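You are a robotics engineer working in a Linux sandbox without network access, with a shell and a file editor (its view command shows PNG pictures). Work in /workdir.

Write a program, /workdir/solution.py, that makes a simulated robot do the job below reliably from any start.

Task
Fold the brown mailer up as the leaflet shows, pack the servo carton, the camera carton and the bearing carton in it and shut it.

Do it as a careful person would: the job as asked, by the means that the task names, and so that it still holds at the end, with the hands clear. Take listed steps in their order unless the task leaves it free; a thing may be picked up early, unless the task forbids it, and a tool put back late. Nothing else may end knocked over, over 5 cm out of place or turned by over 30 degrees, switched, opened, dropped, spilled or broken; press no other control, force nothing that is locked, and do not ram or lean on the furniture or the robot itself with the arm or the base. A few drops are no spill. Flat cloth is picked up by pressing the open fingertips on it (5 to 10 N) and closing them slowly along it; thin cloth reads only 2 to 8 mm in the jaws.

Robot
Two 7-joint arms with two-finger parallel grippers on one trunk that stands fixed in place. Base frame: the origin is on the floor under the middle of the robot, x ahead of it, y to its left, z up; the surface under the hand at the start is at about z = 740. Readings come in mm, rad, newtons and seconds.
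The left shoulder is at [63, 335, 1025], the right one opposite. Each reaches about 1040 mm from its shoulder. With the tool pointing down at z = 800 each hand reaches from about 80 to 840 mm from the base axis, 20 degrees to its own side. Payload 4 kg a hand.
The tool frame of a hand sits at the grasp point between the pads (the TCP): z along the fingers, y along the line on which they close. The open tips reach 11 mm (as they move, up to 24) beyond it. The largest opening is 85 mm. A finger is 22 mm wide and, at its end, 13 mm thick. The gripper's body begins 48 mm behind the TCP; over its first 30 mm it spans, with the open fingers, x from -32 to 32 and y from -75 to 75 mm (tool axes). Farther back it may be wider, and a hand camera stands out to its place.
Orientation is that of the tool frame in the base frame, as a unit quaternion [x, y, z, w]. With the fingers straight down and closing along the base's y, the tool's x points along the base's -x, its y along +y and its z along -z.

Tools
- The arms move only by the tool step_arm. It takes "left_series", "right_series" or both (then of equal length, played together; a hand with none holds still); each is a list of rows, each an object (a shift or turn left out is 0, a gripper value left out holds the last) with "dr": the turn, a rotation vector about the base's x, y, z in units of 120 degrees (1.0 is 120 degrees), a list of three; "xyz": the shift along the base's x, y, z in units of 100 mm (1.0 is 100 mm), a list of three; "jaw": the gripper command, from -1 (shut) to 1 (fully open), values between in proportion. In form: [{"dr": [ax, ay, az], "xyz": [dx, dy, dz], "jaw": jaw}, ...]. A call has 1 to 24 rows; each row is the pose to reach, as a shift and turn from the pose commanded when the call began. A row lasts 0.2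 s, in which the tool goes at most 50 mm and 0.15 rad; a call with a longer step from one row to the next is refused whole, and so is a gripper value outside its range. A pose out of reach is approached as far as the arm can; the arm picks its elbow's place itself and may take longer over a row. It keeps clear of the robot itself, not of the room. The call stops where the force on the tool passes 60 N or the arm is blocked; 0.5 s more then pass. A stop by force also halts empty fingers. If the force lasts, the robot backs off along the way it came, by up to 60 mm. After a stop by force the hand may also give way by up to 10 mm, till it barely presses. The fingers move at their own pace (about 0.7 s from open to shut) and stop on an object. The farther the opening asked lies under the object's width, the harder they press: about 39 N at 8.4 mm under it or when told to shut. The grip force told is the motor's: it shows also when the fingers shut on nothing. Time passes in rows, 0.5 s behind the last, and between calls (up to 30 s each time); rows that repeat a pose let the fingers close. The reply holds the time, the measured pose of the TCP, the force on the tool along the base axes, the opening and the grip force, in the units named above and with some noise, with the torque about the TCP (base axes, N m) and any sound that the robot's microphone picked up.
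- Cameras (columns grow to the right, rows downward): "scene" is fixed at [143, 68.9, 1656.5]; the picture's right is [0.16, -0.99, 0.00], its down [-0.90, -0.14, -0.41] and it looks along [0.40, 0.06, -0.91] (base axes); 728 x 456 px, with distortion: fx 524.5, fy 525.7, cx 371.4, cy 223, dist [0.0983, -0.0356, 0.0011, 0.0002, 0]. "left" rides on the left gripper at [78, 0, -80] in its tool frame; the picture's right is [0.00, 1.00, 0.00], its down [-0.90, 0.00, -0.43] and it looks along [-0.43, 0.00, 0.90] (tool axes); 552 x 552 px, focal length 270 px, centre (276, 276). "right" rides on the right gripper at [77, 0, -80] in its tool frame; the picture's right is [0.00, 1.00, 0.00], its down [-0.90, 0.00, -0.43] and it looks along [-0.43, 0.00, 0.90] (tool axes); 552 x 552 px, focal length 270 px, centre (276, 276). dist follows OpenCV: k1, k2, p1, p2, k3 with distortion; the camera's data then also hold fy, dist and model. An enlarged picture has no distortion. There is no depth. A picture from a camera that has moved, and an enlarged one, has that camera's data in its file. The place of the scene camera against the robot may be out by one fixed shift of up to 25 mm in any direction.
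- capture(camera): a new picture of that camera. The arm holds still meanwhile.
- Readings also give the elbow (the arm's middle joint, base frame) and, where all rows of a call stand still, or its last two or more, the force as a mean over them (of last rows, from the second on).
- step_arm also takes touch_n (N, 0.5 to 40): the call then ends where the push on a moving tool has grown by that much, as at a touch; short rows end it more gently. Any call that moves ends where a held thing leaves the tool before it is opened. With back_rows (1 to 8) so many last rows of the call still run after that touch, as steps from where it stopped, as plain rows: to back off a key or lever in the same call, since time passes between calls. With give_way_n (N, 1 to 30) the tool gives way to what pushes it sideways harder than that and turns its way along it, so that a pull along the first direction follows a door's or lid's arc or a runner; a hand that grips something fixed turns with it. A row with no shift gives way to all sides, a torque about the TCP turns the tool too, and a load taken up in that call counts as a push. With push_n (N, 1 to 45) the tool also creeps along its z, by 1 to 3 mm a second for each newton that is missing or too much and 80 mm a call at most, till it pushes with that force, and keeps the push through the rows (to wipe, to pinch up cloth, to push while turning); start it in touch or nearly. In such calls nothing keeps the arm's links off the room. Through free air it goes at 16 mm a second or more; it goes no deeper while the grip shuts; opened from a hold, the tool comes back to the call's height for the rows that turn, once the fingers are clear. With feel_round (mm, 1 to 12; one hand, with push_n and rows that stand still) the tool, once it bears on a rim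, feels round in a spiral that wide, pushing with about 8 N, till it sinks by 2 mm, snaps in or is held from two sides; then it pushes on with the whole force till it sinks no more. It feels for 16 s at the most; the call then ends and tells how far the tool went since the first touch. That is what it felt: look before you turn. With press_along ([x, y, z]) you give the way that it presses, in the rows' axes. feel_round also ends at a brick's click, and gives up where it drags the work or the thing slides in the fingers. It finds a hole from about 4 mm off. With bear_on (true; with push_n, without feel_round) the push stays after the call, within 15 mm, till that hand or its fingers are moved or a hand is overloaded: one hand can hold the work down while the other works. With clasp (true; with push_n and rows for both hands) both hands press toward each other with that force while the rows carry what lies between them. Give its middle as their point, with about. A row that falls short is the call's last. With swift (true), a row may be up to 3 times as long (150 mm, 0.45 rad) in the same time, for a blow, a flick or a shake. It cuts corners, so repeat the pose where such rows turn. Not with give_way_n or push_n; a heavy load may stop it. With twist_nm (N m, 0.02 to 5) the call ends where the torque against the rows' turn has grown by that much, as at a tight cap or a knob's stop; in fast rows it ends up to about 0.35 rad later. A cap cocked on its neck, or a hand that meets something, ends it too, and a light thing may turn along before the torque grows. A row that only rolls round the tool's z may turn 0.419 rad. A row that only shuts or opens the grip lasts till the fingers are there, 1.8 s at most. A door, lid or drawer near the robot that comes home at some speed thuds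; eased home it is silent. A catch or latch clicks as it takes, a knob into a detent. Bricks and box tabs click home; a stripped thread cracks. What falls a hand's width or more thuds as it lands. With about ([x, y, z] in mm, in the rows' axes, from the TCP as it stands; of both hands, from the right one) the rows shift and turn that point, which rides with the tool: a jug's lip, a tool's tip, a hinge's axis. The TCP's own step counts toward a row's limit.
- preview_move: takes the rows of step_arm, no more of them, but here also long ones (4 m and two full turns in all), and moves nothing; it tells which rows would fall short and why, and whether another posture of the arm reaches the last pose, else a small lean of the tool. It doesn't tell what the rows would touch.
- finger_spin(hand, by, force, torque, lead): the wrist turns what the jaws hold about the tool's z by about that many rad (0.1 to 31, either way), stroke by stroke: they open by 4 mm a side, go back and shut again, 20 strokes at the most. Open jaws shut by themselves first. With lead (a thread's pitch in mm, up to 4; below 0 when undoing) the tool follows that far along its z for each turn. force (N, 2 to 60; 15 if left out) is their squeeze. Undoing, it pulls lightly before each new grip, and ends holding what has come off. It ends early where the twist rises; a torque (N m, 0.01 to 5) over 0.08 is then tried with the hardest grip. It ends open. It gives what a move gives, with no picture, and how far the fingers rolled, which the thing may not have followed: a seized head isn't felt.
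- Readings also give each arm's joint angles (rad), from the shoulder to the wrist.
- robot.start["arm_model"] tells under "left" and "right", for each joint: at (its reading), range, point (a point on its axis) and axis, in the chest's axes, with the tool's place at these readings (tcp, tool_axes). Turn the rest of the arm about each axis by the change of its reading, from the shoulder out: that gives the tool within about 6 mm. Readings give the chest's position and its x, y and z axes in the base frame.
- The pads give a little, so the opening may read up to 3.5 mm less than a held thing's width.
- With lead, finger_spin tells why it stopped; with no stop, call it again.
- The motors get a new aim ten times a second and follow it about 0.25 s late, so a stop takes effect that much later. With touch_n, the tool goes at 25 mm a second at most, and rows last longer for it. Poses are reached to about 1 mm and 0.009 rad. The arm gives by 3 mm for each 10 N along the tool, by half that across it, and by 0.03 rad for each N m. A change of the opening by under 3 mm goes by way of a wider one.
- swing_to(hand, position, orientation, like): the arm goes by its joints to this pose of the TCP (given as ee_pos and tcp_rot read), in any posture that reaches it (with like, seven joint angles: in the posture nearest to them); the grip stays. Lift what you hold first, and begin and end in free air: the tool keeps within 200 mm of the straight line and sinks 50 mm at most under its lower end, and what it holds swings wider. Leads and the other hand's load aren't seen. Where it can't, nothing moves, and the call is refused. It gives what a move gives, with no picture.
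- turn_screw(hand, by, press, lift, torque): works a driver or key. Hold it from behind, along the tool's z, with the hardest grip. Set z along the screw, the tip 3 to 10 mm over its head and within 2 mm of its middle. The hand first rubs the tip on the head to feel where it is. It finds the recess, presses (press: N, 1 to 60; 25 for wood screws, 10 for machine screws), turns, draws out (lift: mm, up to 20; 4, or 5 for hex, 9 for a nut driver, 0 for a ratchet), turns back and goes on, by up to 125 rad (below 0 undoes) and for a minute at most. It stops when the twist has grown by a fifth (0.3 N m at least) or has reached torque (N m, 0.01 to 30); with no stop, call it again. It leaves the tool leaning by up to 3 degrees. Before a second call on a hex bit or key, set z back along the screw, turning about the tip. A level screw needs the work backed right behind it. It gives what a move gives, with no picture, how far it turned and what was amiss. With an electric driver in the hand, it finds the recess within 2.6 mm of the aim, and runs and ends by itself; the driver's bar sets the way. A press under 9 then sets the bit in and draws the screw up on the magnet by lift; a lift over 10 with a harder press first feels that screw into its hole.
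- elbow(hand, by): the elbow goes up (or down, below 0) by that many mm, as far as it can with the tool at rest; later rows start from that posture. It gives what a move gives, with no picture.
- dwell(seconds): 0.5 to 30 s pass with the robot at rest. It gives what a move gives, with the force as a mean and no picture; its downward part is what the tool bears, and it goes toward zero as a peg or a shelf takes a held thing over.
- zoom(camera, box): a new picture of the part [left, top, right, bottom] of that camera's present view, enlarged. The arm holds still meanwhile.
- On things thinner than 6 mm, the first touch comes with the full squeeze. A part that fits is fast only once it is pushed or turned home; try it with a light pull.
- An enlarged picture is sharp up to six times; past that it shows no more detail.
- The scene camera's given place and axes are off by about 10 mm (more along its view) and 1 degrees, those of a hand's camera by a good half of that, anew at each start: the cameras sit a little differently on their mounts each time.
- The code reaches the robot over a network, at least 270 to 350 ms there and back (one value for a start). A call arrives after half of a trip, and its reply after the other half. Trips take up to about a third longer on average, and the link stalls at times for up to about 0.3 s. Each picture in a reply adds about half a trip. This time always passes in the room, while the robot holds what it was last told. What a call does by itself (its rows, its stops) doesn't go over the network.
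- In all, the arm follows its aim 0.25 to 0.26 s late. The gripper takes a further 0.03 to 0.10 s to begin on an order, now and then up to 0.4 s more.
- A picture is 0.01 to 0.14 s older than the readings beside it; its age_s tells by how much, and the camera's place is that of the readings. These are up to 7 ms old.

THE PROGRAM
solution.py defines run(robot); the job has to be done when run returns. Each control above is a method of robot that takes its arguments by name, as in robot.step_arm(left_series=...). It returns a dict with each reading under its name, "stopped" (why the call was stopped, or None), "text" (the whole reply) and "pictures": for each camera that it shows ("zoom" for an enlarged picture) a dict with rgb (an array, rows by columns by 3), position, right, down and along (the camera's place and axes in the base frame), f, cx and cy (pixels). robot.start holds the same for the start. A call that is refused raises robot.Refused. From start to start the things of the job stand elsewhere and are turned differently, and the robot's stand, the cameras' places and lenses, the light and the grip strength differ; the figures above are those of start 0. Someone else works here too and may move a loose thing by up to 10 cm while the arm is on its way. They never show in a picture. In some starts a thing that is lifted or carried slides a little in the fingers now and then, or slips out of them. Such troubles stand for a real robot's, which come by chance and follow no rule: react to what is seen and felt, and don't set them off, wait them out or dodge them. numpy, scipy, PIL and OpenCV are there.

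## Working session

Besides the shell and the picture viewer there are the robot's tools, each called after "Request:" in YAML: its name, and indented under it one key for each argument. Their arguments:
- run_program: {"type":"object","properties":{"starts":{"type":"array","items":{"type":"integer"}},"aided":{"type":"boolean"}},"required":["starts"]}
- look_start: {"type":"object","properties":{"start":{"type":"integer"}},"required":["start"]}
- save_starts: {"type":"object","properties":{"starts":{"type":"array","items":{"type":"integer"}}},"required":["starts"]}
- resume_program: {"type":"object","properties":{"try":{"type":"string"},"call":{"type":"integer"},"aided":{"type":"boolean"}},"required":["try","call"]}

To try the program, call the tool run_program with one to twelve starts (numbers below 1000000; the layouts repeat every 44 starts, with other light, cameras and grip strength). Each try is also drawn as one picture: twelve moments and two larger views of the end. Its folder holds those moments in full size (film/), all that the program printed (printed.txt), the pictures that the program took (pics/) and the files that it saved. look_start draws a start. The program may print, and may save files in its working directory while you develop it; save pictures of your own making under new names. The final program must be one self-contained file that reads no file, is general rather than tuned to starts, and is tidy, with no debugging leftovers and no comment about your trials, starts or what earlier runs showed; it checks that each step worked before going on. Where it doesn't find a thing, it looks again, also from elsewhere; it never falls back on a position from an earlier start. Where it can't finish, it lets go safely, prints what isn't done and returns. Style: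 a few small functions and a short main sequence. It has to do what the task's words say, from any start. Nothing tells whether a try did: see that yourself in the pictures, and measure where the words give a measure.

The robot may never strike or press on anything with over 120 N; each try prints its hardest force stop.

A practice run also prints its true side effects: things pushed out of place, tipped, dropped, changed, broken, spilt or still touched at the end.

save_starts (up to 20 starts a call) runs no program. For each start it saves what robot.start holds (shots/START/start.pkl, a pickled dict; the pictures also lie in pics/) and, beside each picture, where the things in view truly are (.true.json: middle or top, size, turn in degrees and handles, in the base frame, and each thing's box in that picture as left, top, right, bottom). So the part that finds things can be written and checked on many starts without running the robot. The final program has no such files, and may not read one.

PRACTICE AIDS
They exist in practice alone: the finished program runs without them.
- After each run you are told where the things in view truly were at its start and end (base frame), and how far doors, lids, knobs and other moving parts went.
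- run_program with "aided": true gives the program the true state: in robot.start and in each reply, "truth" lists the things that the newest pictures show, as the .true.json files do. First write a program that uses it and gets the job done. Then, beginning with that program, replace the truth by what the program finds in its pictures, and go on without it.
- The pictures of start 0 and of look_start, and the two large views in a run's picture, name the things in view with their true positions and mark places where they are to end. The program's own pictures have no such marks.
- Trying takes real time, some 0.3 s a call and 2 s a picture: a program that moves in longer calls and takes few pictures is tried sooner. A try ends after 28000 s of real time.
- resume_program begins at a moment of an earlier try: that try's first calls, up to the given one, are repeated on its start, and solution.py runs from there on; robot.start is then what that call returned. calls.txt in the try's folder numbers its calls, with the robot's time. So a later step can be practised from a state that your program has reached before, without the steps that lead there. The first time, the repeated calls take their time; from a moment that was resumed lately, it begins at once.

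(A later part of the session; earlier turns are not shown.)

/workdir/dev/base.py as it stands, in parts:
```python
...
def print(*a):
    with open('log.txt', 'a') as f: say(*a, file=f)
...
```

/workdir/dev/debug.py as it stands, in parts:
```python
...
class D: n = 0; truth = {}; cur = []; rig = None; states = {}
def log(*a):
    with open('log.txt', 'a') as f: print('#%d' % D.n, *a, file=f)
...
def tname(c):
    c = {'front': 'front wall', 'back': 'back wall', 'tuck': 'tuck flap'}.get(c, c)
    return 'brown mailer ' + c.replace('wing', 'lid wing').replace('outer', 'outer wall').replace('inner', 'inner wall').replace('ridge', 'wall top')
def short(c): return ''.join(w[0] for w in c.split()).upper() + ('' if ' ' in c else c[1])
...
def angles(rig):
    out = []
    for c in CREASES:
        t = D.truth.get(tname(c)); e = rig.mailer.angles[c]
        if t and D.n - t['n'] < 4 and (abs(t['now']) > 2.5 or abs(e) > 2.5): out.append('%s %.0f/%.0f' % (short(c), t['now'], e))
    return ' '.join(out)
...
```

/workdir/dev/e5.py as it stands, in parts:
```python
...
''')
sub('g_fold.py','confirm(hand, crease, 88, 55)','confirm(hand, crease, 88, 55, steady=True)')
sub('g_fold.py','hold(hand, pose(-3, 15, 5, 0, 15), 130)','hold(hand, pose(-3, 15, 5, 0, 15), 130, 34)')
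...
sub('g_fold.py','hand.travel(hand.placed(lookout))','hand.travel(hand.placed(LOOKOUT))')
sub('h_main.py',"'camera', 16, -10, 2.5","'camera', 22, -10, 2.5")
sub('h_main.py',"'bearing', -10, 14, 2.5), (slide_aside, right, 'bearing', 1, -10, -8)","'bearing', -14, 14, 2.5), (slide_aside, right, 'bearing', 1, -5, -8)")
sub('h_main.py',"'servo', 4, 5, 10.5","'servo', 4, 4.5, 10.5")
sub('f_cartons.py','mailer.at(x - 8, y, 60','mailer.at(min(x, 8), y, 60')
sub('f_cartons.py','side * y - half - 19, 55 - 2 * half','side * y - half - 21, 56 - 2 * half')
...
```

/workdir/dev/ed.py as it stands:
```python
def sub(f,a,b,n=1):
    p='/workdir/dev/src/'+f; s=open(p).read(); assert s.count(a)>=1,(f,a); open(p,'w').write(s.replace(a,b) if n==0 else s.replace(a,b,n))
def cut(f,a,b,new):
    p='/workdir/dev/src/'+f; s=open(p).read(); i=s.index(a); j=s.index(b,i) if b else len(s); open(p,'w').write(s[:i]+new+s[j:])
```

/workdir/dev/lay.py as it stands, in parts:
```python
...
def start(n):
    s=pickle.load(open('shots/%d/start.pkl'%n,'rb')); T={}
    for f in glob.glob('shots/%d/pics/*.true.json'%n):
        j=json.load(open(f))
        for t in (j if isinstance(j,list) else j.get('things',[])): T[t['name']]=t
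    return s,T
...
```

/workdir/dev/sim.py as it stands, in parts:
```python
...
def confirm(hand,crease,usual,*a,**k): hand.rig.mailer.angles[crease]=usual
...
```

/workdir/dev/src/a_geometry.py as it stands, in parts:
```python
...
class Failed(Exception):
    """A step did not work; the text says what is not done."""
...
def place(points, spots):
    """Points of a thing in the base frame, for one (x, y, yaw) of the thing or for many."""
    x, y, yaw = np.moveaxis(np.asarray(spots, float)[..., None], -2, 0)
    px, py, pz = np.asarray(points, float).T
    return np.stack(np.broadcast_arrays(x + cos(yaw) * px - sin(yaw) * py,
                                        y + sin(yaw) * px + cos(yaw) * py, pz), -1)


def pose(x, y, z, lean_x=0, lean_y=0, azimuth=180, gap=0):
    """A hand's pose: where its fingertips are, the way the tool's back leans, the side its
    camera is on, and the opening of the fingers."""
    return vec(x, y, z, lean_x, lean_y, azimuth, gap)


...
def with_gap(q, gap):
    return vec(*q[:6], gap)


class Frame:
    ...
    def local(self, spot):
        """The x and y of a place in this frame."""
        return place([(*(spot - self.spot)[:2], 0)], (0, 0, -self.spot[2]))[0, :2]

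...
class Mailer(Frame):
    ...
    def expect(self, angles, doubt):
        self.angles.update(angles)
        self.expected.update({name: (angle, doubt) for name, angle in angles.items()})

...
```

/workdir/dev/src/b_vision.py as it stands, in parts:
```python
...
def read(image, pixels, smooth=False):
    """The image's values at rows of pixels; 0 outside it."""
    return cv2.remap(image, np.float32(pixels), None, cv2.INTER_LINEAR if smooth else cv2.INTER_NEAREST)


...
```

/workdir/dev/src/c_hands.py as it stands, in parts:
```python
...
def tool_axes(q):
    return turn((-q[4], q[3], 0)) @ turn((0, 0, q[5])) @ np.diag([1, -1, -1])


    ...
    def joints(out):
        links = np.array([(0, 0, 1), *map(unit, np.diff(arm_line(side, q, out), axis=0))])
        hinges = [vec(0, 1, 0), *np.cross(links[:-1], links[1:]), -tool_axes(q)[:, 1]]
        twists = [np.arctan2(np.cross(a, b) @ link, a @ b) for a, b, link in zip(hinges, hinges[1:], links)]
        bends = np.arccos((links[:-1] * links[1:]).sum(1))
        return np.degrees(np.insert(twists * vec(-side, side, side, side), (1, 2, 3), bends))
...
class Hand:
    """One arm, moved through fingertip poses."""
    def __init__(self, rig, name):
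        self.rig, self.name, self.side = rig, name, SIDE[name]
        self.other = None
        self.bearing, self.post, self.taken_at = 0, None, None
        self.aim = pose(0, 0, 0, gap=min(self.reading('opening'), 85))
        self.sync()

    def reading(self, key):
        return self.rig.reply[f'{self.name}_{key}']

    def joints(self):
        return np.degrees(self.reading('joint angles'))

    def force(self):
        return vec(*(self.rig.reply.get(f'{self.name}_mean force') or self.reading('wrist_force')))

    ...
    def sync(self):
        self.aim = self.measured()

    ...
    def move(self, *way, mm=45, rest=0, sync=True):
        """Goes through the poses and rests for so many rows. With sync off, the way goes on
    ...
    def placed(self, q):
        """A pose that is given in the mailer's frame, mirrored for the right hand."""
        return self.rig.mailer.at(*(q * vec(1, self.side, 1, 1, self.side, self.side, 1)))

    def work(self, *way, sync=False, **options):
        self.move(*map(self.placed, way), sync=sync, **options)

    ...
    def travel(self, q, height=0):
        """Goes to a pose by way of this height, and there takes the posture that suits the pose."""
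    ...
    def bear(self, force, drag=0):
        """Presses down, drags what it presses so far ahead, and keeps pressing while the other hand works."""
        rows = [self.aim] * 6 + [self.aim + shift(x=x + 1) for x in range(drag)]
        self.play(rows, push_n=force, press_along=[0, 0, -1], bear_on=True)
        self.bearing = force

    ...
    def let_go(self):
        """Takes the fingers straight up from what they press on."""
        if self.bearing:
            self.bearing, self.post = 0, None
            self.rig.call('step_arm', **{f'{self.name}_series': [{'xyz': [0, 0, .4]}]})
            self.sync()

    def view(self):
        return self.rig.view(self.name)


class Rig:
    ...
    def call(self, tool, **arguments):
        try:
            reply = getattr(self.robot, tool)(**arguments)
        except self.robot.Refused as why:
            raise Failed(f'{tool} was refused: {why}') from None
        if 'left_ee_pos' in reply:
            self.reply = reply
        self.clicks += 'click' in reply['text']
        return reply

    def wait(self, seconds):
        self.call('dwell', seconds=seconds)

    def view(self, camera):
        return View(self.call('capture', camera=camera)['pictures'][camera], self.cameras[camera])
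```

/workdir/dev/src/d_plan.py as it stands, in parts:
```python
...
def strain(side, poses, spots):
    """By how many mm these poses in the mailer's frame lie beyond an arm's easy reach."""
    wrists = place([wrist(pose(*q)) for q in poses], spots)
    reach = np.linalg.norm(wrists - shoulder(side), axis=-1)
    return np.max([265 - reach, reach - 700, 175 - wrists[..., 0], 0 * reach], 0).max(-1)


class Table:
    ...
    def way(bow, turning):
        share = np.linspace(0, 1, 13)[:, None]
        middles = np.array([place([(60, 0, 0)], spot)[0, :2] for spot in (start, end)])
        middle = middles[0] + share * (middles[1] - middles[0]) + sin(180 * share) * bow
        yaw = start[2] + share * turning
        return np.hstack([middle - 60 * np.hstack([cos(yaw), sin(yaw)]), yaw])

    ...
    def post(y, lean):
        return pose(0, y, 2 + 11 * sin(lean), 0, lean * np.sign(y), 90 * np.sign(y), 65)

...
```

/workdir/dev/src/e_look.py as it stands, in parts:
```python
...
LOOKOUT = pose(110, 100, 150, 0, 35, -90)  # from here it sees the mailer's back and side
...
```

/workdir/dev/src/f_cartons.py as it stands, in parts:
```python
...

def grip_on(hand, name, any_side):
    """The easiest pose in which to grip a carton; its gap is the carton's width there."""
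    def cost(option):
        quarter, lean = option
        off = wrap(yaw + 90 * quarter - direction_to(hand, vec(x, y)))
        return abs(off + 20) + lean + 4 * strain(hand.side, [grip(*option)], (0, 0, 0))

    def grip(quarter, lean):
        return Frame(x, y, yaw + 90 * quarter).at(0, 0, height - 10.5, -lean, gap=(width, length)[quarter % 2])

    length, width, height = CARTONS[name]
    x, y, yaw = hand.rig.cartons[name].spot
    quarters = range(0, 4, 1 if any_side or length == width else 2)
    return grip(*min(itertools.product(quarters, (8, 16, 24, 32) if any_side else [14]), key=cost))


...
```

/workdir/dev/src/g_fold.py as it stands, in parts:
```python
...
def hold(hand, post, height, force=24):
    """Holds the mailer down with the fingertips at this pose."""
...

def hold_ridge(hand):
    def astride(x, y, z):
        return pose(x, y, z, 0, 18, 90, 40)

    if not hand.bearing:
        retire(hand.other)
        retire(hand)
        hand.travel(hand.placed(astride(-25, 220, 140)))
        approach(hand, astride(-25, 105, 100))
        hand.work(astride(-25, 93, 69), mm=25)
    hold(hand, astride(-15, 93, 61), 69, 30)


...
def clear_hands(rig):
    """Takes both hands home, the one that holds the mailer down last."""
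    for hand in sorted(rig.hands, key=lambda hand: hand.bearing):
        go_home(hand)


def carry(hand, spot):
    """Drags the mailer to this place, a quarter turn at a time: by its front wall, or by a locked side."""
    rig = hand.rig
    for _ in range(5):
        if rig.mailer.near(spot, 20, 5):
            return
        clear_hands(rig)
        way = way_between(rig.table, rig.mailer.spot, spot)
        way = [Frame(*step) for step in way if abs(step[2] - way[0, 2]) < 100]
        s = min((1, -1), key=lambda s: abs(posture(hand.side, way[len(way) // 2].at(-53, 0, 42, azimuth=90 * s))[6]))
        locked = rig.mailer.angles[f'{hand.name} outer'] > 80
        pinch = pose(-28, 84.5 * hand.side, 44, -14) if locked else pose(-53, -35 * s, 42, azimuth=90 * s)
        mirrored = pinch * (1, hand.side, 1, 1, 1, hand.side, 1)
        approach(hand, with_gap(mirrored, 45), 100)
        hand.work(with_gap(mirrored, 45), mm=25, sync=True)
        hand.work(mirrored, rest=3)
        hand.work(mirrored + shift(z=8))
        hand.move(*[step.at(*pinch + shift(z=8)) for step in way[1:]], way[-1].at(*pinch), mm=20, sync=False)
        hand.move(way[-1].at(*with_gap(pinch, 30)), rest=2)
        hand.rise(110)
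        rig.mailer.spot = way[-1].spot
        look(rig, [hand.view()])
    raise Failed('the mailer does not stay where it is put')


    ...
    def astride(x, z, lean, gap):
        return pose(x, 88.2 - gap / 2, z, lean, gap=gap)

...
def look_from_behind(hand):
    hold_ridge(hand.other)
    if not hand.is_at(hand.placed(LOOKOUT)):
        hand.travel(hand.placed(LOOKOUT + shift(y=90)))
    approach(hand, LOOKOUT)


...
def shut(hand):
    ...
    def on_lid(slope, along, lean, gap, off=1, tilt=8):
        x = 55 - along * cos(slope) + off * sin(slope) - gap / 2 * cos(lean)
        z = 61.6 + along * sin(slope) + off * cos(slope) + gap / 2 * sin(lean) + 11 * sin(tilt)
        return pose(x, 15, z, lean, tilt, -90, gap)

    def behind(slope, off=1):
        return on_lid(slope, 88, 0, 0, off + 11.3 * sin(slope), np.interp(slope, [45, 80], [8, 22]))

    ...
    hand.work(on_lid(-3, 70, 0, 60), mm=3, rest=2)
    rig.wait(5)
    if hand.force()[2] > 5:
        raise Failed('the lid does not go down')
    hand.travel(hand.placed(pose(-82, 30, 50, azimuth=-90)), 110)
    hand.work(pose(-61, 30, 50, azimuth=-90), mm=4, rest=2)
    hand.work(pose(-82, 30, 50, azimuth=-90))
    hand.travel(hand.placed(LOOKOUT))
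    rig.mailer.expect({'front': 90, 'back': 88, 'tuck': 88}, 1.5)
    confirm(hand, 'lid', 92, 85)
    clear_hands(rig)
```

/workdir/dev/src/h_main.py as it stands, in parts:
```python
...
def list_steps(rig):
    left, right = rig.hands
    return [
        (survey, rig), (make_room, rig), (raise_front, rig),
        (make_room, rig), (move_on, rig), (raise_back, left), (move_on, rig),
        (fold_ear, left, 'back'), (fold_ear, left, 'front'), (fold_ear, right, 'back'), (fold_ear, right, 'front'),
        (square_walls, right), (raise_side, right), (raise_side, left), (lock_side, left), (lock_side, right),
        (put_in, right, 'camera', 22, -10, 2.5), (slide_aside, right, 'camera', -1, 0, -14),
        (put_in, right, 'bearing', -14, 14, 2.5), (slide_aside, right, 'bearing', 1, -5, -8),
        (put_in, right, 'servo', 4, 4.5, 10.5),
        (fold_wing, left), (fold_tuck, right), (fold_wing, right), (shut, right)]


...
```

```bash
cd /workdir; cat > dev/o12.py <<'E'
import glob,re,sys
for d in sorted(sum([glob.glob('/workdir/runs/%s*'%a) for a in sys.argv[1:]],[])):
    try: L=open(d+'/log.txt').read()
    except: continue
    st={int(m.group(2)):int(m.group(1)) for m in re.finditer(r'#(\d+) STEP (\d+)',L)}
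    if 24 not in st: continue
    st[25]=9999; out=[]
    J=[(int(l.split()[0][1:]),[[int(v) for v in g.split()] for g in re.findall(r'\| \[(.*?)\] F',l)],[[int(v) for v in g.split()] for g in re.findall(r'F\[(.*?)\]',l)]) for l in open(d+'/joints.txt')]
    for k,h in ((21,1),(22,0),(23,0),(24,0)):
        p=[(abs(P[h][1]),P[h][2]) for n,P,F in J if st[k]<n<=st[k+1] and F[h][2]>20]
        out.append('%d: %s'%(k,' '.join('%d/%d'%p[i] for i in (0,len(p)//2,-1))) if p else '')
    print(d[-11:],' | '.join(out))
E
python3 dev/o12.py 068 066; dev/J 068_start15 504 530
```

```text
/066_start0 21: 91/60 91/60 90/60 | 22: 92/60 92/60 91/60 | 23: 93/60 92/60 92/60 | 24: 92/60 92/60 92/60
066_start10 21: 92/59 91/59 91/59 | 22: 92/59 92/59 91/59 | 23: 93/59 92/59 92/59 | 24: 92/59 92/59 92/59
066_start14 21: 91/58 92/58 92/58 | 22: 93/58 92/58 91/58 | 23: 93/58 92/58 92/58 | 24: 93/58 93/58 94/58
066_start25 21: 92/59 91/59 91/58 | 22: 90/61 89/61 88/61 | 23: 89/61 90/61 90/61 | 24: 91/61 91/61 91/60
066_start27 21: 92/58 92/58 91/58 | 22: 93/60 93/60 92/60 | 23: 94/60 94/60 94/60 | 24: 94/60 94/60 94/60
066_start29 21: 92/60 92/60 91/59 | 22: 92/61 90/61 89/61 | 23: 91/61 91/61 91/61 | 24: 92/61 92/61 92/60
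066_start31 21: 91/59 90/59 90/59 | 22: 91/62 90/62 89/62 | 23: 92/62 91/62 91/62 | 24: 91/62 91/61 91/61
066_start36 21: 92/58 92/58 92/58 | 22: 92/60 91/60 90/60 | 23: 92/60 93/60 92/60 | 24: 93/60 93/59 93/59
066_start38 21: 92/59 92/59 91/59 | 22: 92/60 92/60 91/60 | 23: 92/60 93/60 93/60 | 24: 93/60 93/60 94/60
066_start66 21: 91/58 91/58 91/58 | 22: 91/61 90/61 89/61 | 23: 91/61 91/61 91/61 | 24: 91/61 93/60 93/60
/068_start0 21: 91/59 90/59 90/59 | 22: 92/61 92/60 92/60 | 23: 93/60 93/60 92/60 | 24: 92/60 93/60 93/60
068_start10 21: 92/59 91/59 91/59 | 22: 92/60 91/60 90/60 | 23: 93/60 92/60 92/60 | 24: 92/60 92/60 92/60
068_start14 21: 91/59 91/59 91/59 | 22: 92/59 91/59 91/59 | 23: 91/59 92/58 92/59 | 24: 92/59 92/58 93/58
068_start15 21: 92/59 93/58 93/58 | 22: 93/59 92/59 92/57 | 23: 96/57 94/57 94/57 | 24: 95/57 92/59 92/59
068_start25 21: 91/59 91/59 90/59 | 22: 93/59 92/59 91/59 | 23: 93/59 93/59 93/59 | 24: 94/59 94/59 94/59
068_start29 21: 91/60 92/60 91/60 | 22: 94/59 92/59 91/59 | 23: 93/59 93/59 93/59 | 24: 94/59 94/58 95/58
068_start38 21: 92/59 90/59 90/59 | 22: 92/61 91/61 91/61 | 23: 92/61 92/61 92/61 | 24: 93/61 92/61 93/61
/068_start4 21: 91/59 91/59 91/59 | 22: 92/61 94/61 94/61 | 23: 95/61 91/61 91/61 | 24: 91/61 91/61 92/61
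068_start54 21: 91/59 92/59 92/58 | 22: 92/60 90/60 90/60 | 23: 91/60 91/60 91/60 | 24: 91/60 91/60 92/60
068_start66 21: 91/58 91/58 91/58 | 22: 92/61 90/61 89/61 | 23: 93/61 91/61 91/60 | 24: 91/60 91/60 92/60
068_start69 21: 91/59 91/59 91/59 | 22: 91/61 92/61 91/61 | 23: 93/61 91/61 91/61 | 24: 91/61 91/61 92/61
#504 | [-13 93 59] F[-2 2 28] | [59 -149 187] F[0 -1 0] 
#505 | [-13 92 59] F[-2 2 29] | [58 -59 187] F[1 -1 0] 
#506 | [-13 92 59] F[-2 2 28] | [57 -59 187] F[0 0 0] 
#507 | [-13 93 59] F[-2 2 29] | [33 -59 151] F[-1 -1 0] 
#508 | [-12 93 58] F[-2 3 29] | [35 -59 175] F[2 -2 0] 
#509 | [-12 93 58] F[-2 3 30] | [36 -59 176] F[0 0 0] 
#510 | [-12 93 57] F[-3 3 29] | [35 -151 175] F[0 1 0] 
#511 | [-12 93 57] F[-3 2 29] | [35 -150 251] F[0 0 0] 
#512 | swing | [-12 93 57] F[-2 2 28] | [35 -151 249] F[0 0 0] 
#513 | [-12 92 57] F[-2 2 28] | [60 -20 251] F[0 1 -1] 
#514 | swing | [-12 92 57] F[-2 2 29] | [61 -20 249] F[0 0 0] 
#517 | [-14 96 57] F[-2 2 28] | [110 -190 150] F[0 0 0] 
#518 | [-14 96 57] F[-1 1 28] | [111 -99 151] F[-1 0 -1] 
#520 | [-15 94 57] F[-2 2 30] | [104 -154 104] F[0 0 0] 
#521 | [-15 94 57] F[-2 1 30] | [106 -120 106] F[1 -1 0] 
#522 | [-15 94 57] F[-1 2 30] | [44 -84 105] F[1 -1 0] 
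#523 | [-15 94 57] F[-2 2 28] | [52 -47 105] F[0 -1 -1] 
#524 | dwell | [-15 94 57] F[-1 2 29] | [52 -47 105] F[0 -1 0] 
#525 | [-15 94 57] F[-1 3 28] | [52 -163 105] F[0 -1 -1] 
#526 | [-15 94 57] F[0 2 28] | [111 -170 150] F[0 0 -1] 
#527 | [-15 94 57] F[0 0 28] | [110 -101 150] F[-1 0 -1] 
#530 | [-15 95 57] F[-1 1 30] | [110 -100 149] F[0 0 0] 
```

```bash
cd /workdir/dev; python3 - <<'E'
from ed import *
sub('f_cartons.py','''def grip_on(hand, name, any_side):''','''def obstruction(mailer, q):
    """How many edge points of the mailer's upright panels lie where the open hand is at this pose."""
    rim = place(mailer.rim(), mailer.spot)
    x, y, z = ((rim[rim[:, 2] > 25] - q[:3]) @ tool_axes(q)).T
    fingers, body = (abs(x) < 18) & (abs(y) < 75) & (z < 0), (abs(x) < 45) & (abs(y) < 85) & (z < -55)
    return (fingers | body | (abs(x - 70) < 40) & (abs(y) < 35) & (z < -70)).sum()


def grip_on(hand, name, any_side):''')
sub('f_cartons.py','''        return abs(off + 20) + lean + 4 * strain(hand.side, [grip(*option)], (0, 0, 0))
''','''        return (abs(off + 20) + lean + 4 * strain(hand.side, [grip(*option)], (0, 0, 0))
                + 50 * obstruction(hand.rig.mailer, grip(*option)))
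''')
sub('g_fold.py','''def hold_ridge(hand):
''','''def hold_ridge(hand):
    """Takes a fresh hold on the top of a side wall, clear of the lid's way."""
''')
sub('g_fold.py','''        hand.work(astride(-25, 93, 69), mm=25)
    hold(hand, astride(-15, 93, 61), 69, 30)''','''        hand.work(astride(-25, 92, 69), mm=25)
    hand.let_go()
    hold(hand, astride(-15, 92, 61), 69, 30)''')
sub('c_hands.py','''            self.sync()
            self.bear(self.bearing)
''','''            self.sync()
            if self.aim[2] < self.post[2] - 10:
                raise Failed(f'the {self.name} hand has slipped off the mailer')
            self.bear(self.bearing)
''')
cut('g_fold.py','''    rig = hand.rig
    look_from_behind(hand)
    rig.station = None''','''    rig.mailer.expect({'front': 90, 'back': 88''','''    rig = hand.rig
    look_from_behind(hand)
    first, rig.station = 43 if rig.mailer.angles['lid'] < 30 else 36, None
    rig.mailer.expect({'lid': 52, 'tuck': 50}, 5)
    hand.work(behind(96, 17), mm=25)
    hand.work(*map(behind, np.linspace(96, 43, 14)), on_lid(37, 99, 0, 0), rest=1)
    hand.work(on_lid(first, 89, 0, 46), rest=3)
    hand.work(on_lid(first, 70, first - 55, 36), mm=3, rest=1)
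    hand.work(*[on_lid(slope, 70, slope - 55, 36) for slope in range(first - 2, 22, -2)], rest=1)
    hand.work(on_lid(18, 70, -18, 36), on_lid(13, 70, -5, 40), on_lid(10, 70, 0, 60), mm=3, rest=1)
    hand.work(on_lid(-3, 70, 0, 60), mm=3, rest=2)
    rig.wait(5)
    if hand.force()[2] > 6:
        raise Failed('the lid does not go down')
    for off, on in ((84, 63), (-82, -61)):  # squares the back and front walls
        hand.travel(hand.placed(pose(off, 30, 50, azimuth=-90)), 110)
        hand.work(pose(on, 30, 50, azimuth=-90), mm=4, rest=2)
        hand.work(pose(off, 30, 50, azimuth=-90))
    hand.travel(hand.placed(LOOKOUT))
''')
E
grep -h -B1 -A3 'dwell' ../runs/068_start66/joints.txt | tail -5 | sed -E 's/\[ *-?[0-9]+( +-?[0-9]+){6} *\] e-?[0-9]+//g'; for s in 0 66 38 14 10 54 69 25 29 4 15; do grep dwell ../runs/068_start$s/joints.txt | tail -1 | sed -E 's/\[ *-?[0-9]+( +-?[0-9]+){6} *\] e-?[0-9]+//g'; done
```

```text
#541 | step_ | [-17  92  60] F[-1  1 30]  | [-43 -15  64] F[1 0 5] 
#544 | dwell | [-17  91  60] F[-1  1 30]  | [-44 -15  61] F[0 0 1] 
#545 | step_ | [-17  91  60] F[ 0  0 31]  | [-45 -15 110] F[0 0 0] 
#546 | step_ | [-17  91  60] F[ 0  1 30]  | [-82 -31 110] F[0 0 0] 
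#547 | swing | [-17  91  60] F[-1  1 31]  | [-82 -31 110] F[0 0 0] 
#558 | dwell | [-15  93  60] F[-1  1 29]  | [-45 -15  60] F[1 0 1] 
#544 | dwell | [-17  91  60] F[-1  1 30]  | [-44 -15  61] F[0 0 1] 
#548 | dwell | [-14  92  61] F[-1  1 30]  | [-46 -17  61] F[0 0 3] 
#566 | dwell | [-14  92  58] F[ 0  0 30]  | [-45 -16  61] F[0 1 2] 
#582 | dwell | [-17  92  60] F[ 0  0 29]  | [-45 -15  61] F[0 0 3] 
#579 | dwell | [-17  91  60] F[-1  1 29]  | [-43 -16  61] F[0 0 3] 
#559 | dwell | [-16  91  61] F[-1  1 31]  | [-45 -14  62] F[1 0 1] 
#560 | dwell | [-16  94  59] F[-2  1 31]  | [-45 -17  61] F[1 0 1] 
#548 | dwell | [-15  94  58] F[-1  1 28]  | [-45 -15  60] F[0 0 5] 
#561 | dwell | [-15  91  61] F[-1  0 30]  | [-44 -16  61] F[1 0 2] 
#652 | dwell | [-14  90  59] F[-3  2 30]  | [-45 -15  61] F[1 0 1] 
```

```bash
cd /workdir/dev; python3 - <<'E'
from ed import *
cut('g_fold.py','''    rig = hand.rig
    look_from_behind(hand)
    first, rig.station''',None,'''    rig = hand.rig
    look_from_behind(hand)
    rig.station = None
    rig.mailer.expect({'lid': 52}, 5)
    hand.work(behind(96, 17), mm=25)
    hand.work(*map(behind, np.linspace(96, 38, 15)), on_lid(32, 99, 0, 0), rest=1)
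    hand.work(on_lid(37, 89, 0, 46), rest=3)
    hand.work(on_lid(37, 70, -18, 36), mm=3, rest=1)
    hand.work(*[on_lid(slope, 70, slope - 55, 36) for slope in range(35, 22, -2)], rest=1)
    hand.work(on_lid(18, 70, -18, 36), on_lid(13, 70, -5, 40), on_lid(10, 70, 0, 60), mm=3, rest=1)
    hand.work(on_lid(-3, 70, 0, 60), mm=3, rest=2)
    rig.wait(5)
    hand.travel(hand.placed(LOOKOUT))
    rig.mailer.expect({'tuck': 88}, 1.5)
    confirm(hand, 'lid', 92, 85)


def square_ends(hand):
    """Pushes the back and front walls of the shut mailer upright."""
    look_from_behind(hand)
    for off, on in ((84, 63), (-82, -61)):
        hand.travel(hand.placed(pose(off, 30, 50, azimuth=-90)), 110)
        hand.work(pose(on, 30, 50, azimuth=-90), mm=4, rest=2)
        hand.work(pose(off, 30, 50, azimuth=-90))
    hand.travel(hand.placed(LOOKOUT))
    hand.rig.mailer.expect({'front': 90, 'back': 90}, 1.5)
    confirm(hand, 'lid', 92, 85)
    clear_hands(hand.rig)
''')
sub('h_main.py','(shut, right)]','(shut, right), (square_ends, right)]')
E
cat > x_drop.py <<'E'

# ---- forced troubles
import zlib as _z
_put_in, _check = put_in, check_grip
def put_in(hand, name, *a):
    D.cur_name = name
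    _put_in(hand, name, *a)
_approach = approach
def approach(hand, q, height=0):
    name = getattr(D, 'cur_name', None); done = D.__dict__.get('dropped') or set(); D.dropped = done
    if hand.taken_at is not None and name and name not in done:
        done.add(name)
        rng = np.random.default_rng(int(abs(hand.rig.robot.start['left_ee_pos'][0]) * 10) + len(name))
        if rng.random() < DROP_P:
            y = rng.choice(DROP_Y)
            hand.travel(hand.placed(pose(-17, y, 85, -14, gap=q[6])))
            log('DROP', name, y)
            hand.move(with_gap(hand.aim, q[6] + 24), rest=2); hand.rig.wait(1)
            hand.move(with_gap(hand.aim, q[6]), rest=2)
    return _approach(hand, q, height)
DROP_P, DROP_Y = .6, (140, 120, 110, 95, 75, 50, 20, 0)
_shut = shut
def shut(hand):
    w = Hand.work; D.shuts = getattr(D, 'shuts', 0) + 1; n = [0]
    spoil = D.shuts == 1 and int(abs(hand.rig.robot.start['left_ee_pos'][0]) * 10) % 3 == 0
    def peek(self, *way, **k):
        if self is hand and hand.rig.station is None:
            n[0] += 1
            if spoil and n[0] in (4, 5, 6):
                log('SPOIL'); return
        w(self, *way, **k)
        if self is hand and hand.rig.station is None and n[0] in (3, 4, 5, 7):
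            self.rig.view('scene'); self.rig.view('left')
            log('PEEK', local(self), ' '.join('%s %.0f' % (short(c), D.truth[tname(c)]['now']) for c in ('front', 'back', 'lid', 'tuck') if tname(c) in D.truth and D.n - D.truth[tname(c)]['n'] < 3))
    Hand.work = peek
    try: _shut(hand)
    finally: Hand.work = w
E
cd ..; python3 dev/sim.py 16:99 0 13 14 2>&1 | cut -c1-300;  dev/mk 0: fail=12 extra=dev/x_drop.py
```

```text
16 put_in | 
17 slide_aside | 
18 put_in | 
19 slide_aside | 
20 put_in | 
21 fold_wing | Rj7(2) 13@0 13@14
22 fold_tuck | Lj7(1) 9@13 | Relbow(3) 149@13 154@0 154@14
23 fold_wing | 
24 shut | 
25 square_ends | Rj4(2) -6@0 -6@14 | Rshort(2) -11@0 -11@14
time 569.0
1627 lines 20:55
```

```bash
cd /workdir/dev; python3 - <<'E'
from ed import *
cut('g_fold.py','''    look_from_behind(hand)
    for off, on''','''    hand.travel(hand.placed(LOOKOUT))
    hand.rig.mailer.expect({'front': 90''','''    look_from_behind(hand)
    for off, on, lean in ((84, 63, 25), (-82, -61, 0)):
        clear, pressed = (pose(x, 30, 50, 0, lean, -90) for x in (off, on))
        hand.travel(hand.placed(clear), 110)
        hand.work(pressed, mm=4, rest=2)
        hand.work(clear)
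''')
E
cd ..; python3 dev/sim.py 21:99 0 13 14 5 2>&1 | cut -c1-300;  dev/mk 0: fail=12 extra=dev/x_drop.py
```

```text
21 fold_wing | Rj7(3) 13@0 13@5 13@14
22 fold_tuck | Lj7(1) 9@13 | Relbow(4) 149@13 154@0 154@5
23 fold_wing | 
24 shut | 
25 square_ends | 
time 402.0
1628 lines 20:56
```

Request:
run_program:
  starts: [1,2,3,5,7,9,11,12,13,15,16,17]
  aided: true

```text
start 1: the program ran to its end; ended at 1218 s after 563 calls; force stops 0; side effects: none; picture: runs/069_start1/film.png
truly, at the start (base frame, mm): brown mailer middle [362.0, 41.0, 741.0], turned -60.0 degrees; servo carton middle [616.0, -171.0, 750.0], turned -77.0 degrees; brown mailer inside top [365.0, 43.0, 742.0], turned -60.0 degrees; camera carton middle [364.0, -217.0, 748.0], turned 135.0 degrees; bearing carton middle [640.0, -253.0, 748.0], turned 41.0 degrees; blue plug middle [529.0, -435.0, 745.0], turned -90.0 degrees; blue plug middle [529.0, -495.0, 745.0], turned -90.0 degrees; blue lead middle [421.0, -465.0, 742.0]; red plug middle [529.0, -574.0, 746.0], turned -90.0 degrees; brown mailer right lid wing middle [552.0, 36.0, 741.0], turned to 0.0 degrees (shut 90.0, open 0.0); brown mailer lid middle [501.0, 122.0, 741.0], turned to -0.0 degrees (shut 90.0, open 0.0); brown mailer right inner wall middle [453.0, -117.0, 741.0], turned to -0.0 degrees (shut 90.0, open 0.0); brown mailer right back ear middle [484.0, -11.0, 741.0], turned to 0.0 degrees (shut 90.0, open 0.0); brown mailer tuck flap middle [568.0, 160.0, 741.0], turned to -0.0 degrees (shut 90.0, open 0.0); brown mailer back wall middle [432.0, 82.0, 741.0], turned to -0.0 degrees (shut 90.0, open 0.0); leaflet middle [800.0, 31.0, 873.0], turned -87.0 degrees
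truly, at the end (base frame, mm): brown mailer middle [474.0, 101.0, 741.0], turned -79.0 degrees; claw link middle [345.0, 445.0, 757.0], turned -90.0 degrees; gear arm middle [410.0, 445.0, 757.0], turned -90.0 degrees; brown mailer right wall top middle [490.0, 18.0, 802.0], turned to 89.7 degrees (shut 90.0, open 0.0); pin cap middle [345.0, 368.0, 752.0], turned 90.0 degrees; brown mailer right front ear middle [462.0, 12.0, 770.0], turned to 89.4 degrees (shut 90.0, open 0.0); pin cap middle [410.0, 368.0, 752.0], turned 90.0 degrees; parts board middle [460.0, 420.0, 747.0], turned -90.0 degrees; brown mailer right lid wing middle [490.0, 25.0, 778.0], turned to 89.7 degrees (shut 90.0, open 0.0); brown mailer right outer wall middle [491.0, 15.0, 772.0], turned to 89.5 degrees (shut 90.0, open 0.0); brown mailer right inner wall middle [490.0, 21.0, 772.0], turned to 89.6 degrees (shut 90.0, open 0.0); right claw finger middle [532.0, 462.0, 764.0], turned -90.0 degrees; brown mailer lid middle [475.0, 101.0, 800.0], turned to 91.9 degrees (shut 90.0, open 0.0); brown mailer front wall middle [424.0, 91.0, 771.0], turned to 90.2 degrees (shut 90.0, open 0.0); brown mailer tuck flap middle [427.0, 91.0, 771.0], turned to 87.7 degrees (shut 90.0, open 0.0); gear cover middle [538.0, 378.0, 756.0], turned -90.0 degrees
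truly, parts that move: brown mailer right lid wing turns from 90 (shut) to 0 (open) degrees: 0 at the start, 0 to 162.4 on the way, 89.7 at the end; brown mailer lid turns from 90 (shut) to 0 (open) degrees: -0 at the start, -0.8 to 92 on the way, 91.9 at the end; brown mailer right inner wall turns from 90 (shut) to 0 (open) degrees: -0 at the start, -0 to 129.1 on the way, 89.6 at the end; brown mailer right back ear turns from 90 (shut) to 0 (open) degrees: 0 at the start, -8.7 to 148.4 on the way, 89.5 at the end; brown mailer tuck flap turns from 90 (shut) to 0 (open) degrees: -0 at the start, -36.2 to 117 on the way, 87.7 at the end; brown mailer back wall turns from 90 (shut) to 0 (open) degrees: -0 at the start, -0.1 to 142.3 on the way, 90.2 at the end; brown mailer right front ear turns from 90 (shut) to 0 (open) degrees: -0 at the start, -12.5 to 149.1 on the way, 89.4 at the end; brown mailer right outer wall turns from 90 (shut) to 0 (open) degrees: -0 at the start, -2.6 to 90.5 on the way, 89.5 at the end
The mailer is folded, packed and shut.

start 2: the program ran to its end; ended at 1073 s after 549 calls; force stops 0; side effects: none; picture: runs/069_start2/film.png
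truly, at the start (base frame, mm): brown mailer middle [415.0, 163.0, 741.0], turned -108.0 degrees; servo carton middle [644.0, -120.0, 750.0], turned 96.0 degrees; brown mailer inside top [419.0, 162.0, 742.0], turned -108.0 degrees; camera carton middle [384.0, -97.0, 748.0], turned 70.0 degrees; bearing carton middle [513.0, -91.0, 748.0], turned -13.0 degrees; brown mailer right inner wall middle [357.0, -10.0, 741.0], turned to -0.0 degrees (shut 90.0, open 0.0); brown mailer left outer wall middle [452.0, 275.0, 741.0], turned to -0.0 degrees (shut 90.0, open 0.0); brown mailer left wall top middle [462.0, 306.0, 741.0], turned to -0.0 degrees (shut 90.0, open 0.0); brown mailer left back ear middle [524.0, 239.0, 741.0], turned to 0.0 degrees (shut 90.0, open 0.0); brown mailer right back ear middle [457.0, 37.0, 741.0], turned to 0.0 degrees (shut 90.0, open 0.0); brown mailer right wall top middle [367.0, 20.0, 741.0], turned to -0.0 degrees (shut 90.0, open 0.0); brown mailer left inner wall middle [472.0, 337.0, 741.0], turned to -0.0 degrees (shut 90.0, open 0.0); brown mailer right lid wing middle [537.0, 18.0, 741.0], turned to 0.0 degrees (shut 90.0, open 0.0); brown mailer left front ear middle [372.0, 290.0, 741.0], turned to -0.0 degrees (shut 90.0, open 0.0); brown mailer right outer wall middle [378.0, 52.0, 741.0], turned to -0.0 degrees (shut 90.0, open 0.0); brown mailer back wall middle [492.0, 138.0, 741.0], turned to -0.0 degrees (shut 90.0, open 0.0)
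truly, at the end (base frame, mm): brown mailer middle [460.0, 182.0, 741.0], turned -78.0 degrees; servo carton middle [644.0, -120.0, 750.0], turned 96.0 degrees; brown mailer inside top [464.0, 183.0, 742.0], turned -78.0 degrees; camera carton middle [452.0, 132.0, 750.0], turned 102.0 degrees; bearing carton middle [444.0, 193.0, 750.0], turned 11.0 degrees; pin cap middle [345.0, 468.0, 752.0], turned 90.0 degrees; pin cap middle [410.0, 468.0, 752.0], turned 90.0 degrees; brown mailer left lid wing middle [500.0, 292.0, 852.0], turned to 0.9 degrees (shut 90.0, open 0.0); claw link middle [345.0, 545.0, 757.0], turned -90.0 degrees; gear arm middle [410.0, 545.0, 757.0], turned -90.0 degrees; parts board middle [460.0, 520.0, 747.0], turned -90.0 degrees; brown mailer right lid wing middle [541.0, 97.0, 852.0], turned to 1.2 degrees (shut 90.0, open 0.0); brown mailer left wall top middle [442.0, 265.0, 802.0], turned to 84.6 degrees (shut 90.0, open 0.0); brown mailer right wall top middle [477.0, 99.0, 802.0], turned to 83.4 degrees (shut 90.0, open 0.0); gear cover middle [538.0, 478.0, 756.0], turned -90.0 degrees; brown mailer right front ear middle [446.0, 93.0, 772.0], turned to 89.4 degrees (shut 90.0, open 0.0)
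truly, parts that move: brown mailer right inner wall turns from 90 (shut) to 0 (open) degrees: -0 at the start, -0 to 127.5 on the way, 95.8 at the end; brown mailer left outer wall turns from 90 (shut) to 0 (open) degrees: -0 at the start, -0 to 90.6 on the way, 89.5 at the end; brown mailer left wall top turns from 90 (shut) to 0 (open) degrees: -0 at the start, -2.9 to 88.4 on the way, 84.6 at the end; brown mailer left back ear turns from 90 (shut) to 0 (open) degrees: 0 at the start, -1 to 148.1 on the way, 89.4 at the end; brown mailer right back ear turns from 90 (shut) to 0 (open) degrees: 0 at the start, -8.6 to 147 on the way, 89.4 at the end; brown mailer right wall top turns from 90 (shut) to 0 (open) degrees: -0 at the start, -3.2 to 90.1 on the way, 83.4 at the end; brown mailer left inner wall turns from 90 (shut) to 0 (open) degrees: -0 at the start, -0 to 128.2 on the way, 94.7 at the end; brown mailer right lid wing turns from 90 (shut) to 0 (open) degrees: 0 at the start, 0 to 4.2 on the way, 1.2 at the end
put_in: the camera carton is not in the fingers
put_in: the camera carton has fallen into the mailer
slide_aside: the mailer has been moved
slide_aside: the mailer has been moved
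slide_aside: the mailer has been moved
slide_aside: the mailer has been moved
Not done: slide_aside, put_in, fold_wing, fold_tuck, fold_wing, shut, square_ends

start 3: the program ran to its end; ended at 1320 s after 606 calls; force stops 0; side effects: none; picture: runs/069_start3/film.png
truly, at the start (base frame, mm): brown mailer middle [441.0, 123.0, 741.0], turned -100.0 degrees; servo carton middle [483.0, -199.0, 750.0], turned -113.0 degrees; brown mailer inside top [445.0, 122.0, 743.0], turned -100.0 degrees; camera carton middle [531.0, -108.0, 748.0], turned 179.0 degrees; bearing carton middle [656.0, -165.0, 748.0], turned 37.0 degrees; blue plug middle [529.0, -385.0, 745.0], turned -90.0 degrees; brown mailer front wall middle [361.0, 137.0, 741.0], turned to 0.0 degrees (shut 90.0, open 0.0); brown mailer back wall middle [522.0, 109.0, 741.0], turned to 0.0 degrees (shut 90.0, open 0.0); brown mailer left outer wall middle [462.0, 239.0, 741.0], turned to -0.0 degrees (shut 90.0, open 0.0); blue lead middle [421.0, -415.0, 742.0]; brown mailer left front ear middle [381.0, 242.0, 741.0], turned to -0.0 degrees (shut 90.0, open 0.0); brown mailer left back ear middle [539.0, 214.0, 741.0], turned to 0.0 degrees (shut 90.0, open 0.0); brown mailer left wall top middle [468.0, 271.0, 741.0], turned to 0.0 degrees (shut 90.0, open 0.0); brown mailer right outer wall middle [421.0, 7.0, 741.0], turned to 0.0 degrees (shut 90.0, open 0.0); blue plug middle [529.0, -445.0, 745.0], turned -90.0 degrees; brown mailer right front ear middle [344.0, 32.0, 741.0], turned to -0.0 degrees (shut 90.0, open 0.0)
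truly, at the end (base frame, mm): brown mailer middle [470.0, 139.0, 741.0], turned -77.0 degrees; claw link middle [345.0, 495.0, 757.0], turned -90.0 degrees; gear arm middle [410.0, 495.0, 757.0], turned -90.0 degrees; pin cap middle [345.0, 418.0, 752.0], turned 90.0 degrees; pin cap middle [410.0, 418.0, 752.0], turned 90.0 degrees; parts board middle [460.0, 470.0, 747.0], turned -90.0 degrees; brown mailer right wall top middle [489.0, 57.0, 802.0], turned to 85.8 degrees (shut 90.0, open 0.0); right claw finger middle [532.0, 512.0, 764.0], turned -90.0 degrees; brown mailer right lid wing middle [488.0, 64.0, 778.0], turned to 90.4 degrees (shut 90.0, open 0.0); gear cover middle [538.0, 428.0, 756.0], turned -90.0 degrees; brown mailer right outer wall middle [490.0, 54.0, 772.0], turned to 89.6 degrees (shut 90.0, open 0.0); brown mailer right inner wall middle [489.0, 60.0, 773.0], turned to 93.5 degrees (shut 90.0, open 0.0); brown mailer left wall top middle [451.0, 222.0, 802.0], turned to 89.2 degrees (shut 90.0, open 0.0); brown mailer lid middle [470.0, 139.0, 800.0], turned to 91.0 degrees (shut 90.0, open 0.0); brown mailer front wall middle [420.0, 127.0, 771.0], turned to 89.3 degrees (shut 90.0, open 0.0); brown mailer tuck flap middle [422.0, 128.0, 771.0], turned to 88.6 degrees (shut 90.0, open 0.0)
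truly, parts that move: brown mailer front wall turns from 90 (shut) to 0 (open) degrees: 0 at the start, 0 to 148.1 on the way, 89.3 at the end; brown mailer back wall turns from 90 (shut) to 0 (open) degrees: 0 at the start, -0.1 to 92.4 on the way, 91.1 at the end; brown mailer left outer wall turns from 90 (shut) to 0 (open) degrees: -0 at the start, -0 to 90.5 on the way, 89.6 at the end; brown mailer left front ear turns from 90 (shut) to 0 (open) degrees: -0 at the start, -22.6 to 146.3 on the way, 90.1 at the end; brown mailer left back ear turns from 90 (shut) to 0 (open) degrees: 0 at the start, -1 to 149.3 on the way, 90 at the end; brown mailer left wall top turns from 90 (shut) to 0 (open) degrees: 0 at the start, -3.1 to 89.8 on the way, 89.2 at the end; brown mailer right outer wall turns from 90 (shut) to 0 (open) degrees: 0 at the start, -4 to 90.5 on the way, 89.6 at the end; brown mailer right front ear turns from 90 (shut) to 0 (open) degrees: -0 at the start, -22.6 to 152.4 on the way, 89.4 at the end
put_in: the camera carton is not in the fingers
put_in: the camera carton has fallen into the mailer
The mailer is folded, packed and shut.

start 5: the program ran to its end; ended at 1755 s after 845 calls; force stops 0; side effects: none; picture: runs/069_start5/film.png
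truly, at the start (base frame, mm): brown mailer middle [410.0, 283.0, 741.0], turned -107.0 degrees; servo carton middle [442.0, -26.0, 750.0], turned -147.0 degrees; brown mailer inside top [413.0, 282.0, 742.0], turned -107.0 degrees; camera carton middle [710.0, -7.0, 748.0], turned 25.0 degrees; bearing carton middle [563.0, 28.0, 748.0], turned -55.0 degrees; brown mailer left back ear middle [517.0, 362.0, 741.0], turned to 0.0 degrees (shut 90.0, open 0.0); brown mailer left outer wall middle [444.0, 396.0, 741.0], turned to -0.0 degrees (shut 90.0, open 0.0); brown mailer left wall top middle [453.0, 427.0, 741.0], turned to -0.0 degrees (shut 90.0, open 0.0); brown mailer left lid wing middle [594.0, 332.0, 741.0], turned to 0.0 degrees (shut 90.0, open 0.0); brown mailer left inner wall middle [462.0, 458.0, 741.0], turned to -0.0 degrees (shut 90.0, open 0.0); brown mailer back wall middle [488.0, 260.0, 741.0], turned to -0.0 degrees (shut 90.0, open 0.0); brown mailer lid middle [564.0, 237.0, 741.0], turned to -0.0 degrees (shut 90.0, open 0.0); brown mailer left front ear middle [364.0, 408.0, 741.0], turned to -0.0 degrees (shut 90.0, open 0.0); brown mailer front wall middle [332.0, 307.0, 741.0], turned to 0.0 degrees (shut 90.0, open 0.0); gear cover middle [538.0, 578.0, 756.0], turned -90.0 degrees; brown mailer tuck flap middle [638.0, 214.0, 741.0], turned to -0.0 degrees (shut 90.0, open 0.0)
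truly, at the end (base frame, mm): camera carton middle [496.0, 136.0, 750.0], turned 7.0 degrees; pin cap middle [345.0, 568.0, 752.0], turned 90.0 degrees; pin cap middle [410.0, 568.0, 752.0], turned 90.0 degrees; brown mailer left wall top middle [493.0, 275.0, 802.0], turned to 84.3 degrees (shut 90.0, open 0.0); claw link middle [345.0, 645.0, 757.0], turned -90.0 degrees; blue lead middle [421.0, -265.0, 742.0]; brown mailer left lid wing middle [492.0, 267.0, 789.0], turned to 92.0 degrees (shut 90.0, open 0.0); parts board middle [460.0, 620.0, 747.0], turned -90.0 degrees; brown mailer left front ear middle [462.0, 272.0, 771.0], turned to 89.4 degrees (shut 90.0, open 0.0); gear cover middle [538.0, 578.0, 756.0], turned -90.0 degrees; brown mailer right wall top middle [513.0, 108.0, 802.0], turned to 84.3 degrees (shut 90.0, open 0.0); brown mailer left outer wall middle [492.0, 278.0, 772.0], turned to 89.6 degrees (shut 90.0, open 0.0); brown mailer left inner wall middle [493.0, 272.0, 773.0], turned to 95.0 degrees (shut 90.0, open 0.0); brown mailer right front ear middle [482.0, 104.0, 771.0], turned to 89.4 degrees (shut 90.0, open 0.0); brown mailer right lid wing middle [510.0, 116.0, 789.0], turned to 92.3 degrees (shut 90.0, open 0.0); blue plug middle [529.0, -235.0, 745.0], turned -90.0 degrees
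truly, parts that move: brown mailer left back ear turns from 90 (shut) to 0 (open) degrees: 0 at the start, -1.4 to 150.7 on the way, 89.4 at the end; brown mailer left outer wall turns from 90 (shut) to 0 (open) degrees: -0 at the start, -0.1 to 90.6 on the way, 89.6 at the end; brown mailer left wall top turns from 90 (shut) to 0 (open) degrees: -0 at the start, -3.3 to 88.3 on the way, 84.3 at the end; brown mailer left lid wing turns from 90 (shut) to 0 (open) degrees: 0 at the start, 0 to 166.3 on the way, 92 at the end; brown mailer left inner wall turns from 90 (shut) to 0 (open) degrees: -0 at the start, -0 to 126.7 on the way, 95 at the end; brown mailer back wall turns from 90 (shut) to 0 (open) degrees: -0 at the start, -0.1 to 92.4 on the way, 89.4 at the end; brown mailer lid turns from 90 (shut) to 0 (open) degrees: -0 at the start, -4.2 to 84.5 on the way, 79.7 at the end; brown mailer left front ear turns from 90 (shut) to 0 (open) degrees: -0 at the start, -16.4 to 154.1 on the way, 89.4 at the end
put_in: the camera carton is not in the fingers
put_in: the camera carton has fallen into the mailer
put_in: the servo carton is not in the fingers
put_in: the servo carton is not in the fingers
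put_in: the mailer has been moved
shut: the lid crease stands at 78 degrees
shut: the lid crease stands at 78 degrees
shut: the lid crease stands at 79 degrees
shut: the lid crease stands at 80 degrees
Not done: shut, square_ends

start 7: the program ran to its end; ended at 1079 s after 497 calls; force stops 0; side effects: none; picture: runs/069_start7/film.png
truly, at the start (base frame, mm): brown mailer middle [385.0, 180.0, 741.0], turned -62.0 degrees; servo carton middle [485.0, -115.0, 750.0], turned 28.0 degrees; brown mailer inside top [389.0, 182.0, 742.0], turned -62.0 degrees; camera carton middle [582.0, -48.0, 748.0], turned 101.0 degrees; bearing carton middle [587.0, 45.0, 748.0], turned 113.0 degrees; brown mailer left lid wing middle [483.0, 343.0, 741.0], turned to 0.0 degrees (shut 90.0, open 0.0); brown mailer lid middle [529.0, 255.0, 741.0], turned to -0.0 degrees (shut 90.0, open 0.0); brown mailer left back ear middle [407.0, 311.0, 741.0], turned to 0.0 degrees (shut 90.0, open 0.0); brown mailer tuck flap middle [596.0, 291.0, 741.0], turned to -0.0 degrees (shut 90.0, open 0.0); brown mailer back wall middle [458.0, 218.0, 741.0], turned to -0.0 degrees (shut 90.0, open 0.0); gear cover middle [538.0, 478.0, 756.0], turned -90.0 degrees; pin cap middle [410.0, 468.0, 752.0], turned 90.0 degrees; brown mailer left outer wall middle [331.0, 284.0, 741.0], turned to -0.0 degrees (shut 90.0, open 0.0); brown mailer right lid wing middle [575.0, 167.0, 741.0], turned to 0.0 degrees (shut 90.0, open 0.0); brown mailer left wall top middle [315.0, 313.0, 741.0], turned to -0.0 degrees (shut 90.0, open 0.0); blue plug middle [528.0, -335.0, 745.0], turned -90.0 degrees
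truly, at the end (base frame, mm): brown mailer middle [407.0, 75.0, 741.0], turned -105.0 degrees; servo carton middle [494.0, -155.0, 750.0], turned 7.0 degrees; brown mailer inside top [411.0, 74.0, 742.0], turned -105.0 degrees; camera carton middle [447.0, 121.0, 750.0], turned 75.0 degrees; bearing carton middle [653.0, 0.0, 748.0], turned 104.0 degrees; brown mailer right lid wing middle [439.0, -36.0, 852.0], turned to 1.2 degrees (shut 90.0, open 0.0); brown mailer tuck flap middle [460.0, 61.0, 927.0], turned to 17.1 degrees (shut 90.0, open 0.0); brown mailer right wall top middle [386.0, -6.0, 802.0], turned to 85.5 degrees (shut 90.0, open 0.0); brown mailer lid middle [465.0, 60.0, 851.0], turned to 3.1 degrees (shut 90.0, open 0.0); brown mailer right outer wall middle [385.0, -9.0, 772.0], turned to 89.5 degrees (shut 90.0, open 0.0); brown mailer right inner wall middle [386.0, -3.0, 773.0], turned to 93.8 degrees (shut 90.0, open 0.0); brown mailer right back ear middle [416.0, -14.0, 772.0], turned to 89.4 degrees (shut 90.0, open 0.0); brown mailer right front ear middle [357.0, 2.0, 771.0], turned to 89.4 degrees (shut 90.0, open 0.0); pin cap middle [345.0, 468.0, 752.0], turned 90.0 degrees; pin cap middle [410.0, 468.0, 752.0], turned 90.0 degrees; claw link middle [345.0, 545.0, 757.0], turned -90.0 degrees
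truly, parts that move: brown mailer left lid wing turns from 90 (shut) to 0 (open) degrees: 0 at the start, 0 to 0.1 on the way, 0 at the end; brown mailer lid turns from 90 (shut) to 0 (open) degrees: -0 at the start, -0.1 to 14.7 on the way, 3.1 at the end; brown mailer left back ear turns from 90 (shut) to 0 (open) degrees: 0 at the start, -1.2 to 152.4 on the way, 89.4 at the end; brown mailer tuck flap turns from 90 (shut) to 0 (open) degrees: -0 at the start, -37.5 to 88.6 on the way, 17.1 at the end; brown mailer back wall turns from 90 (shut) to 0 (open) degrees: -0 at the start, -0.1 to 92.4 on the way, 84.4 at the end; brown mailer left outer wall turns from 90 (shut) to 0 (open) degrees: -0 at the start, -0 to 90.5 on the way, 89.5 at the end; brown mailer right lid wing turns from 90 (shut) to 0 (open) degrees: 0 at the start, 0 to 3.6 on the way, 1.2 at the end; brown mailer left wall top turns from 90 (shut) to 0 (open) degrees: -0 at the start, -2.9 to 88 on the way, 85.4 at the end
put_in: the camera carton is not in the fingers
put_in: the camera carton has fallen into the mailer
put_in: the right hand falls short of its aim
put_in: the right hand falls short of its aim
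put_in: the right hand falls short of its aim
put_in: the right hand falls short of its aim
Not done: put_in, slide_aside, put_in, fold_wing, fold_tuck, fold_wing, shut, square_ends

start 9: the program ran to its end; ended at 1193 s after 588 calls; force stops 0; side effects: none; picture: runs/069_start9/film.png
truly, at the start (base frame, mm): brown mailer middle [345.0, 175.0, 741.0], turned -127.0 degrees; servo carton middle [452.0, -59.0, 750.0], turned -147.0 degrees; brown mailer inside top [348.0, 173.0, 742.0], turned -127.0 degrees; camera carton middle [535.0, -111.0, 748.0], turned 174.0 degrees; bearing carton middle [606.0, -52.0, 748.0], turned 29.0 degrees; brown mailer left inner wall middle [454.0, 322.0, 741.0], turned to -0.0 degrees (shut 90.0, open 0.0); gear cover middle [488.0, 478.0, 756.0], turned -90.0 degrees; brown mailer left wall top middle [435.0, 296.0, 741.0], turned to -0.0 degrees (shut 90.0, open 0.0); brown mailer left outer wall middle [415.0, 270.0, 741.0], turned to -0.0 degrees (shut 90.0, open 0.0); brown mailer left back ear middle [473.0, 213.0, 741.0], turned to 0.0 degrees (shut 90.0, open 0.0); leaflet middle [744.0, 233.0, 873.0], turned -88.0 degrees; brown mailer tuck flap middle [537.0, 33.0, 741.0], turned to -0.0 degrees (shut 90.0, open 0.0); brown mailer right lid wing middle [416.0, -1.0, 741.0], turned to 0.0 degrees (shut 90.0, open 0.0); pin cap middle [360.0, 468.0, 752.0], turned 90.0 degrees; brown mailer left front ear middle [344.0, 308.0, 741.0], turned to -0.0 degrees (shut 90.0, open 0.0); right claw finger middle [482.0, 562.0, 764.0], turned -90.0 degrees
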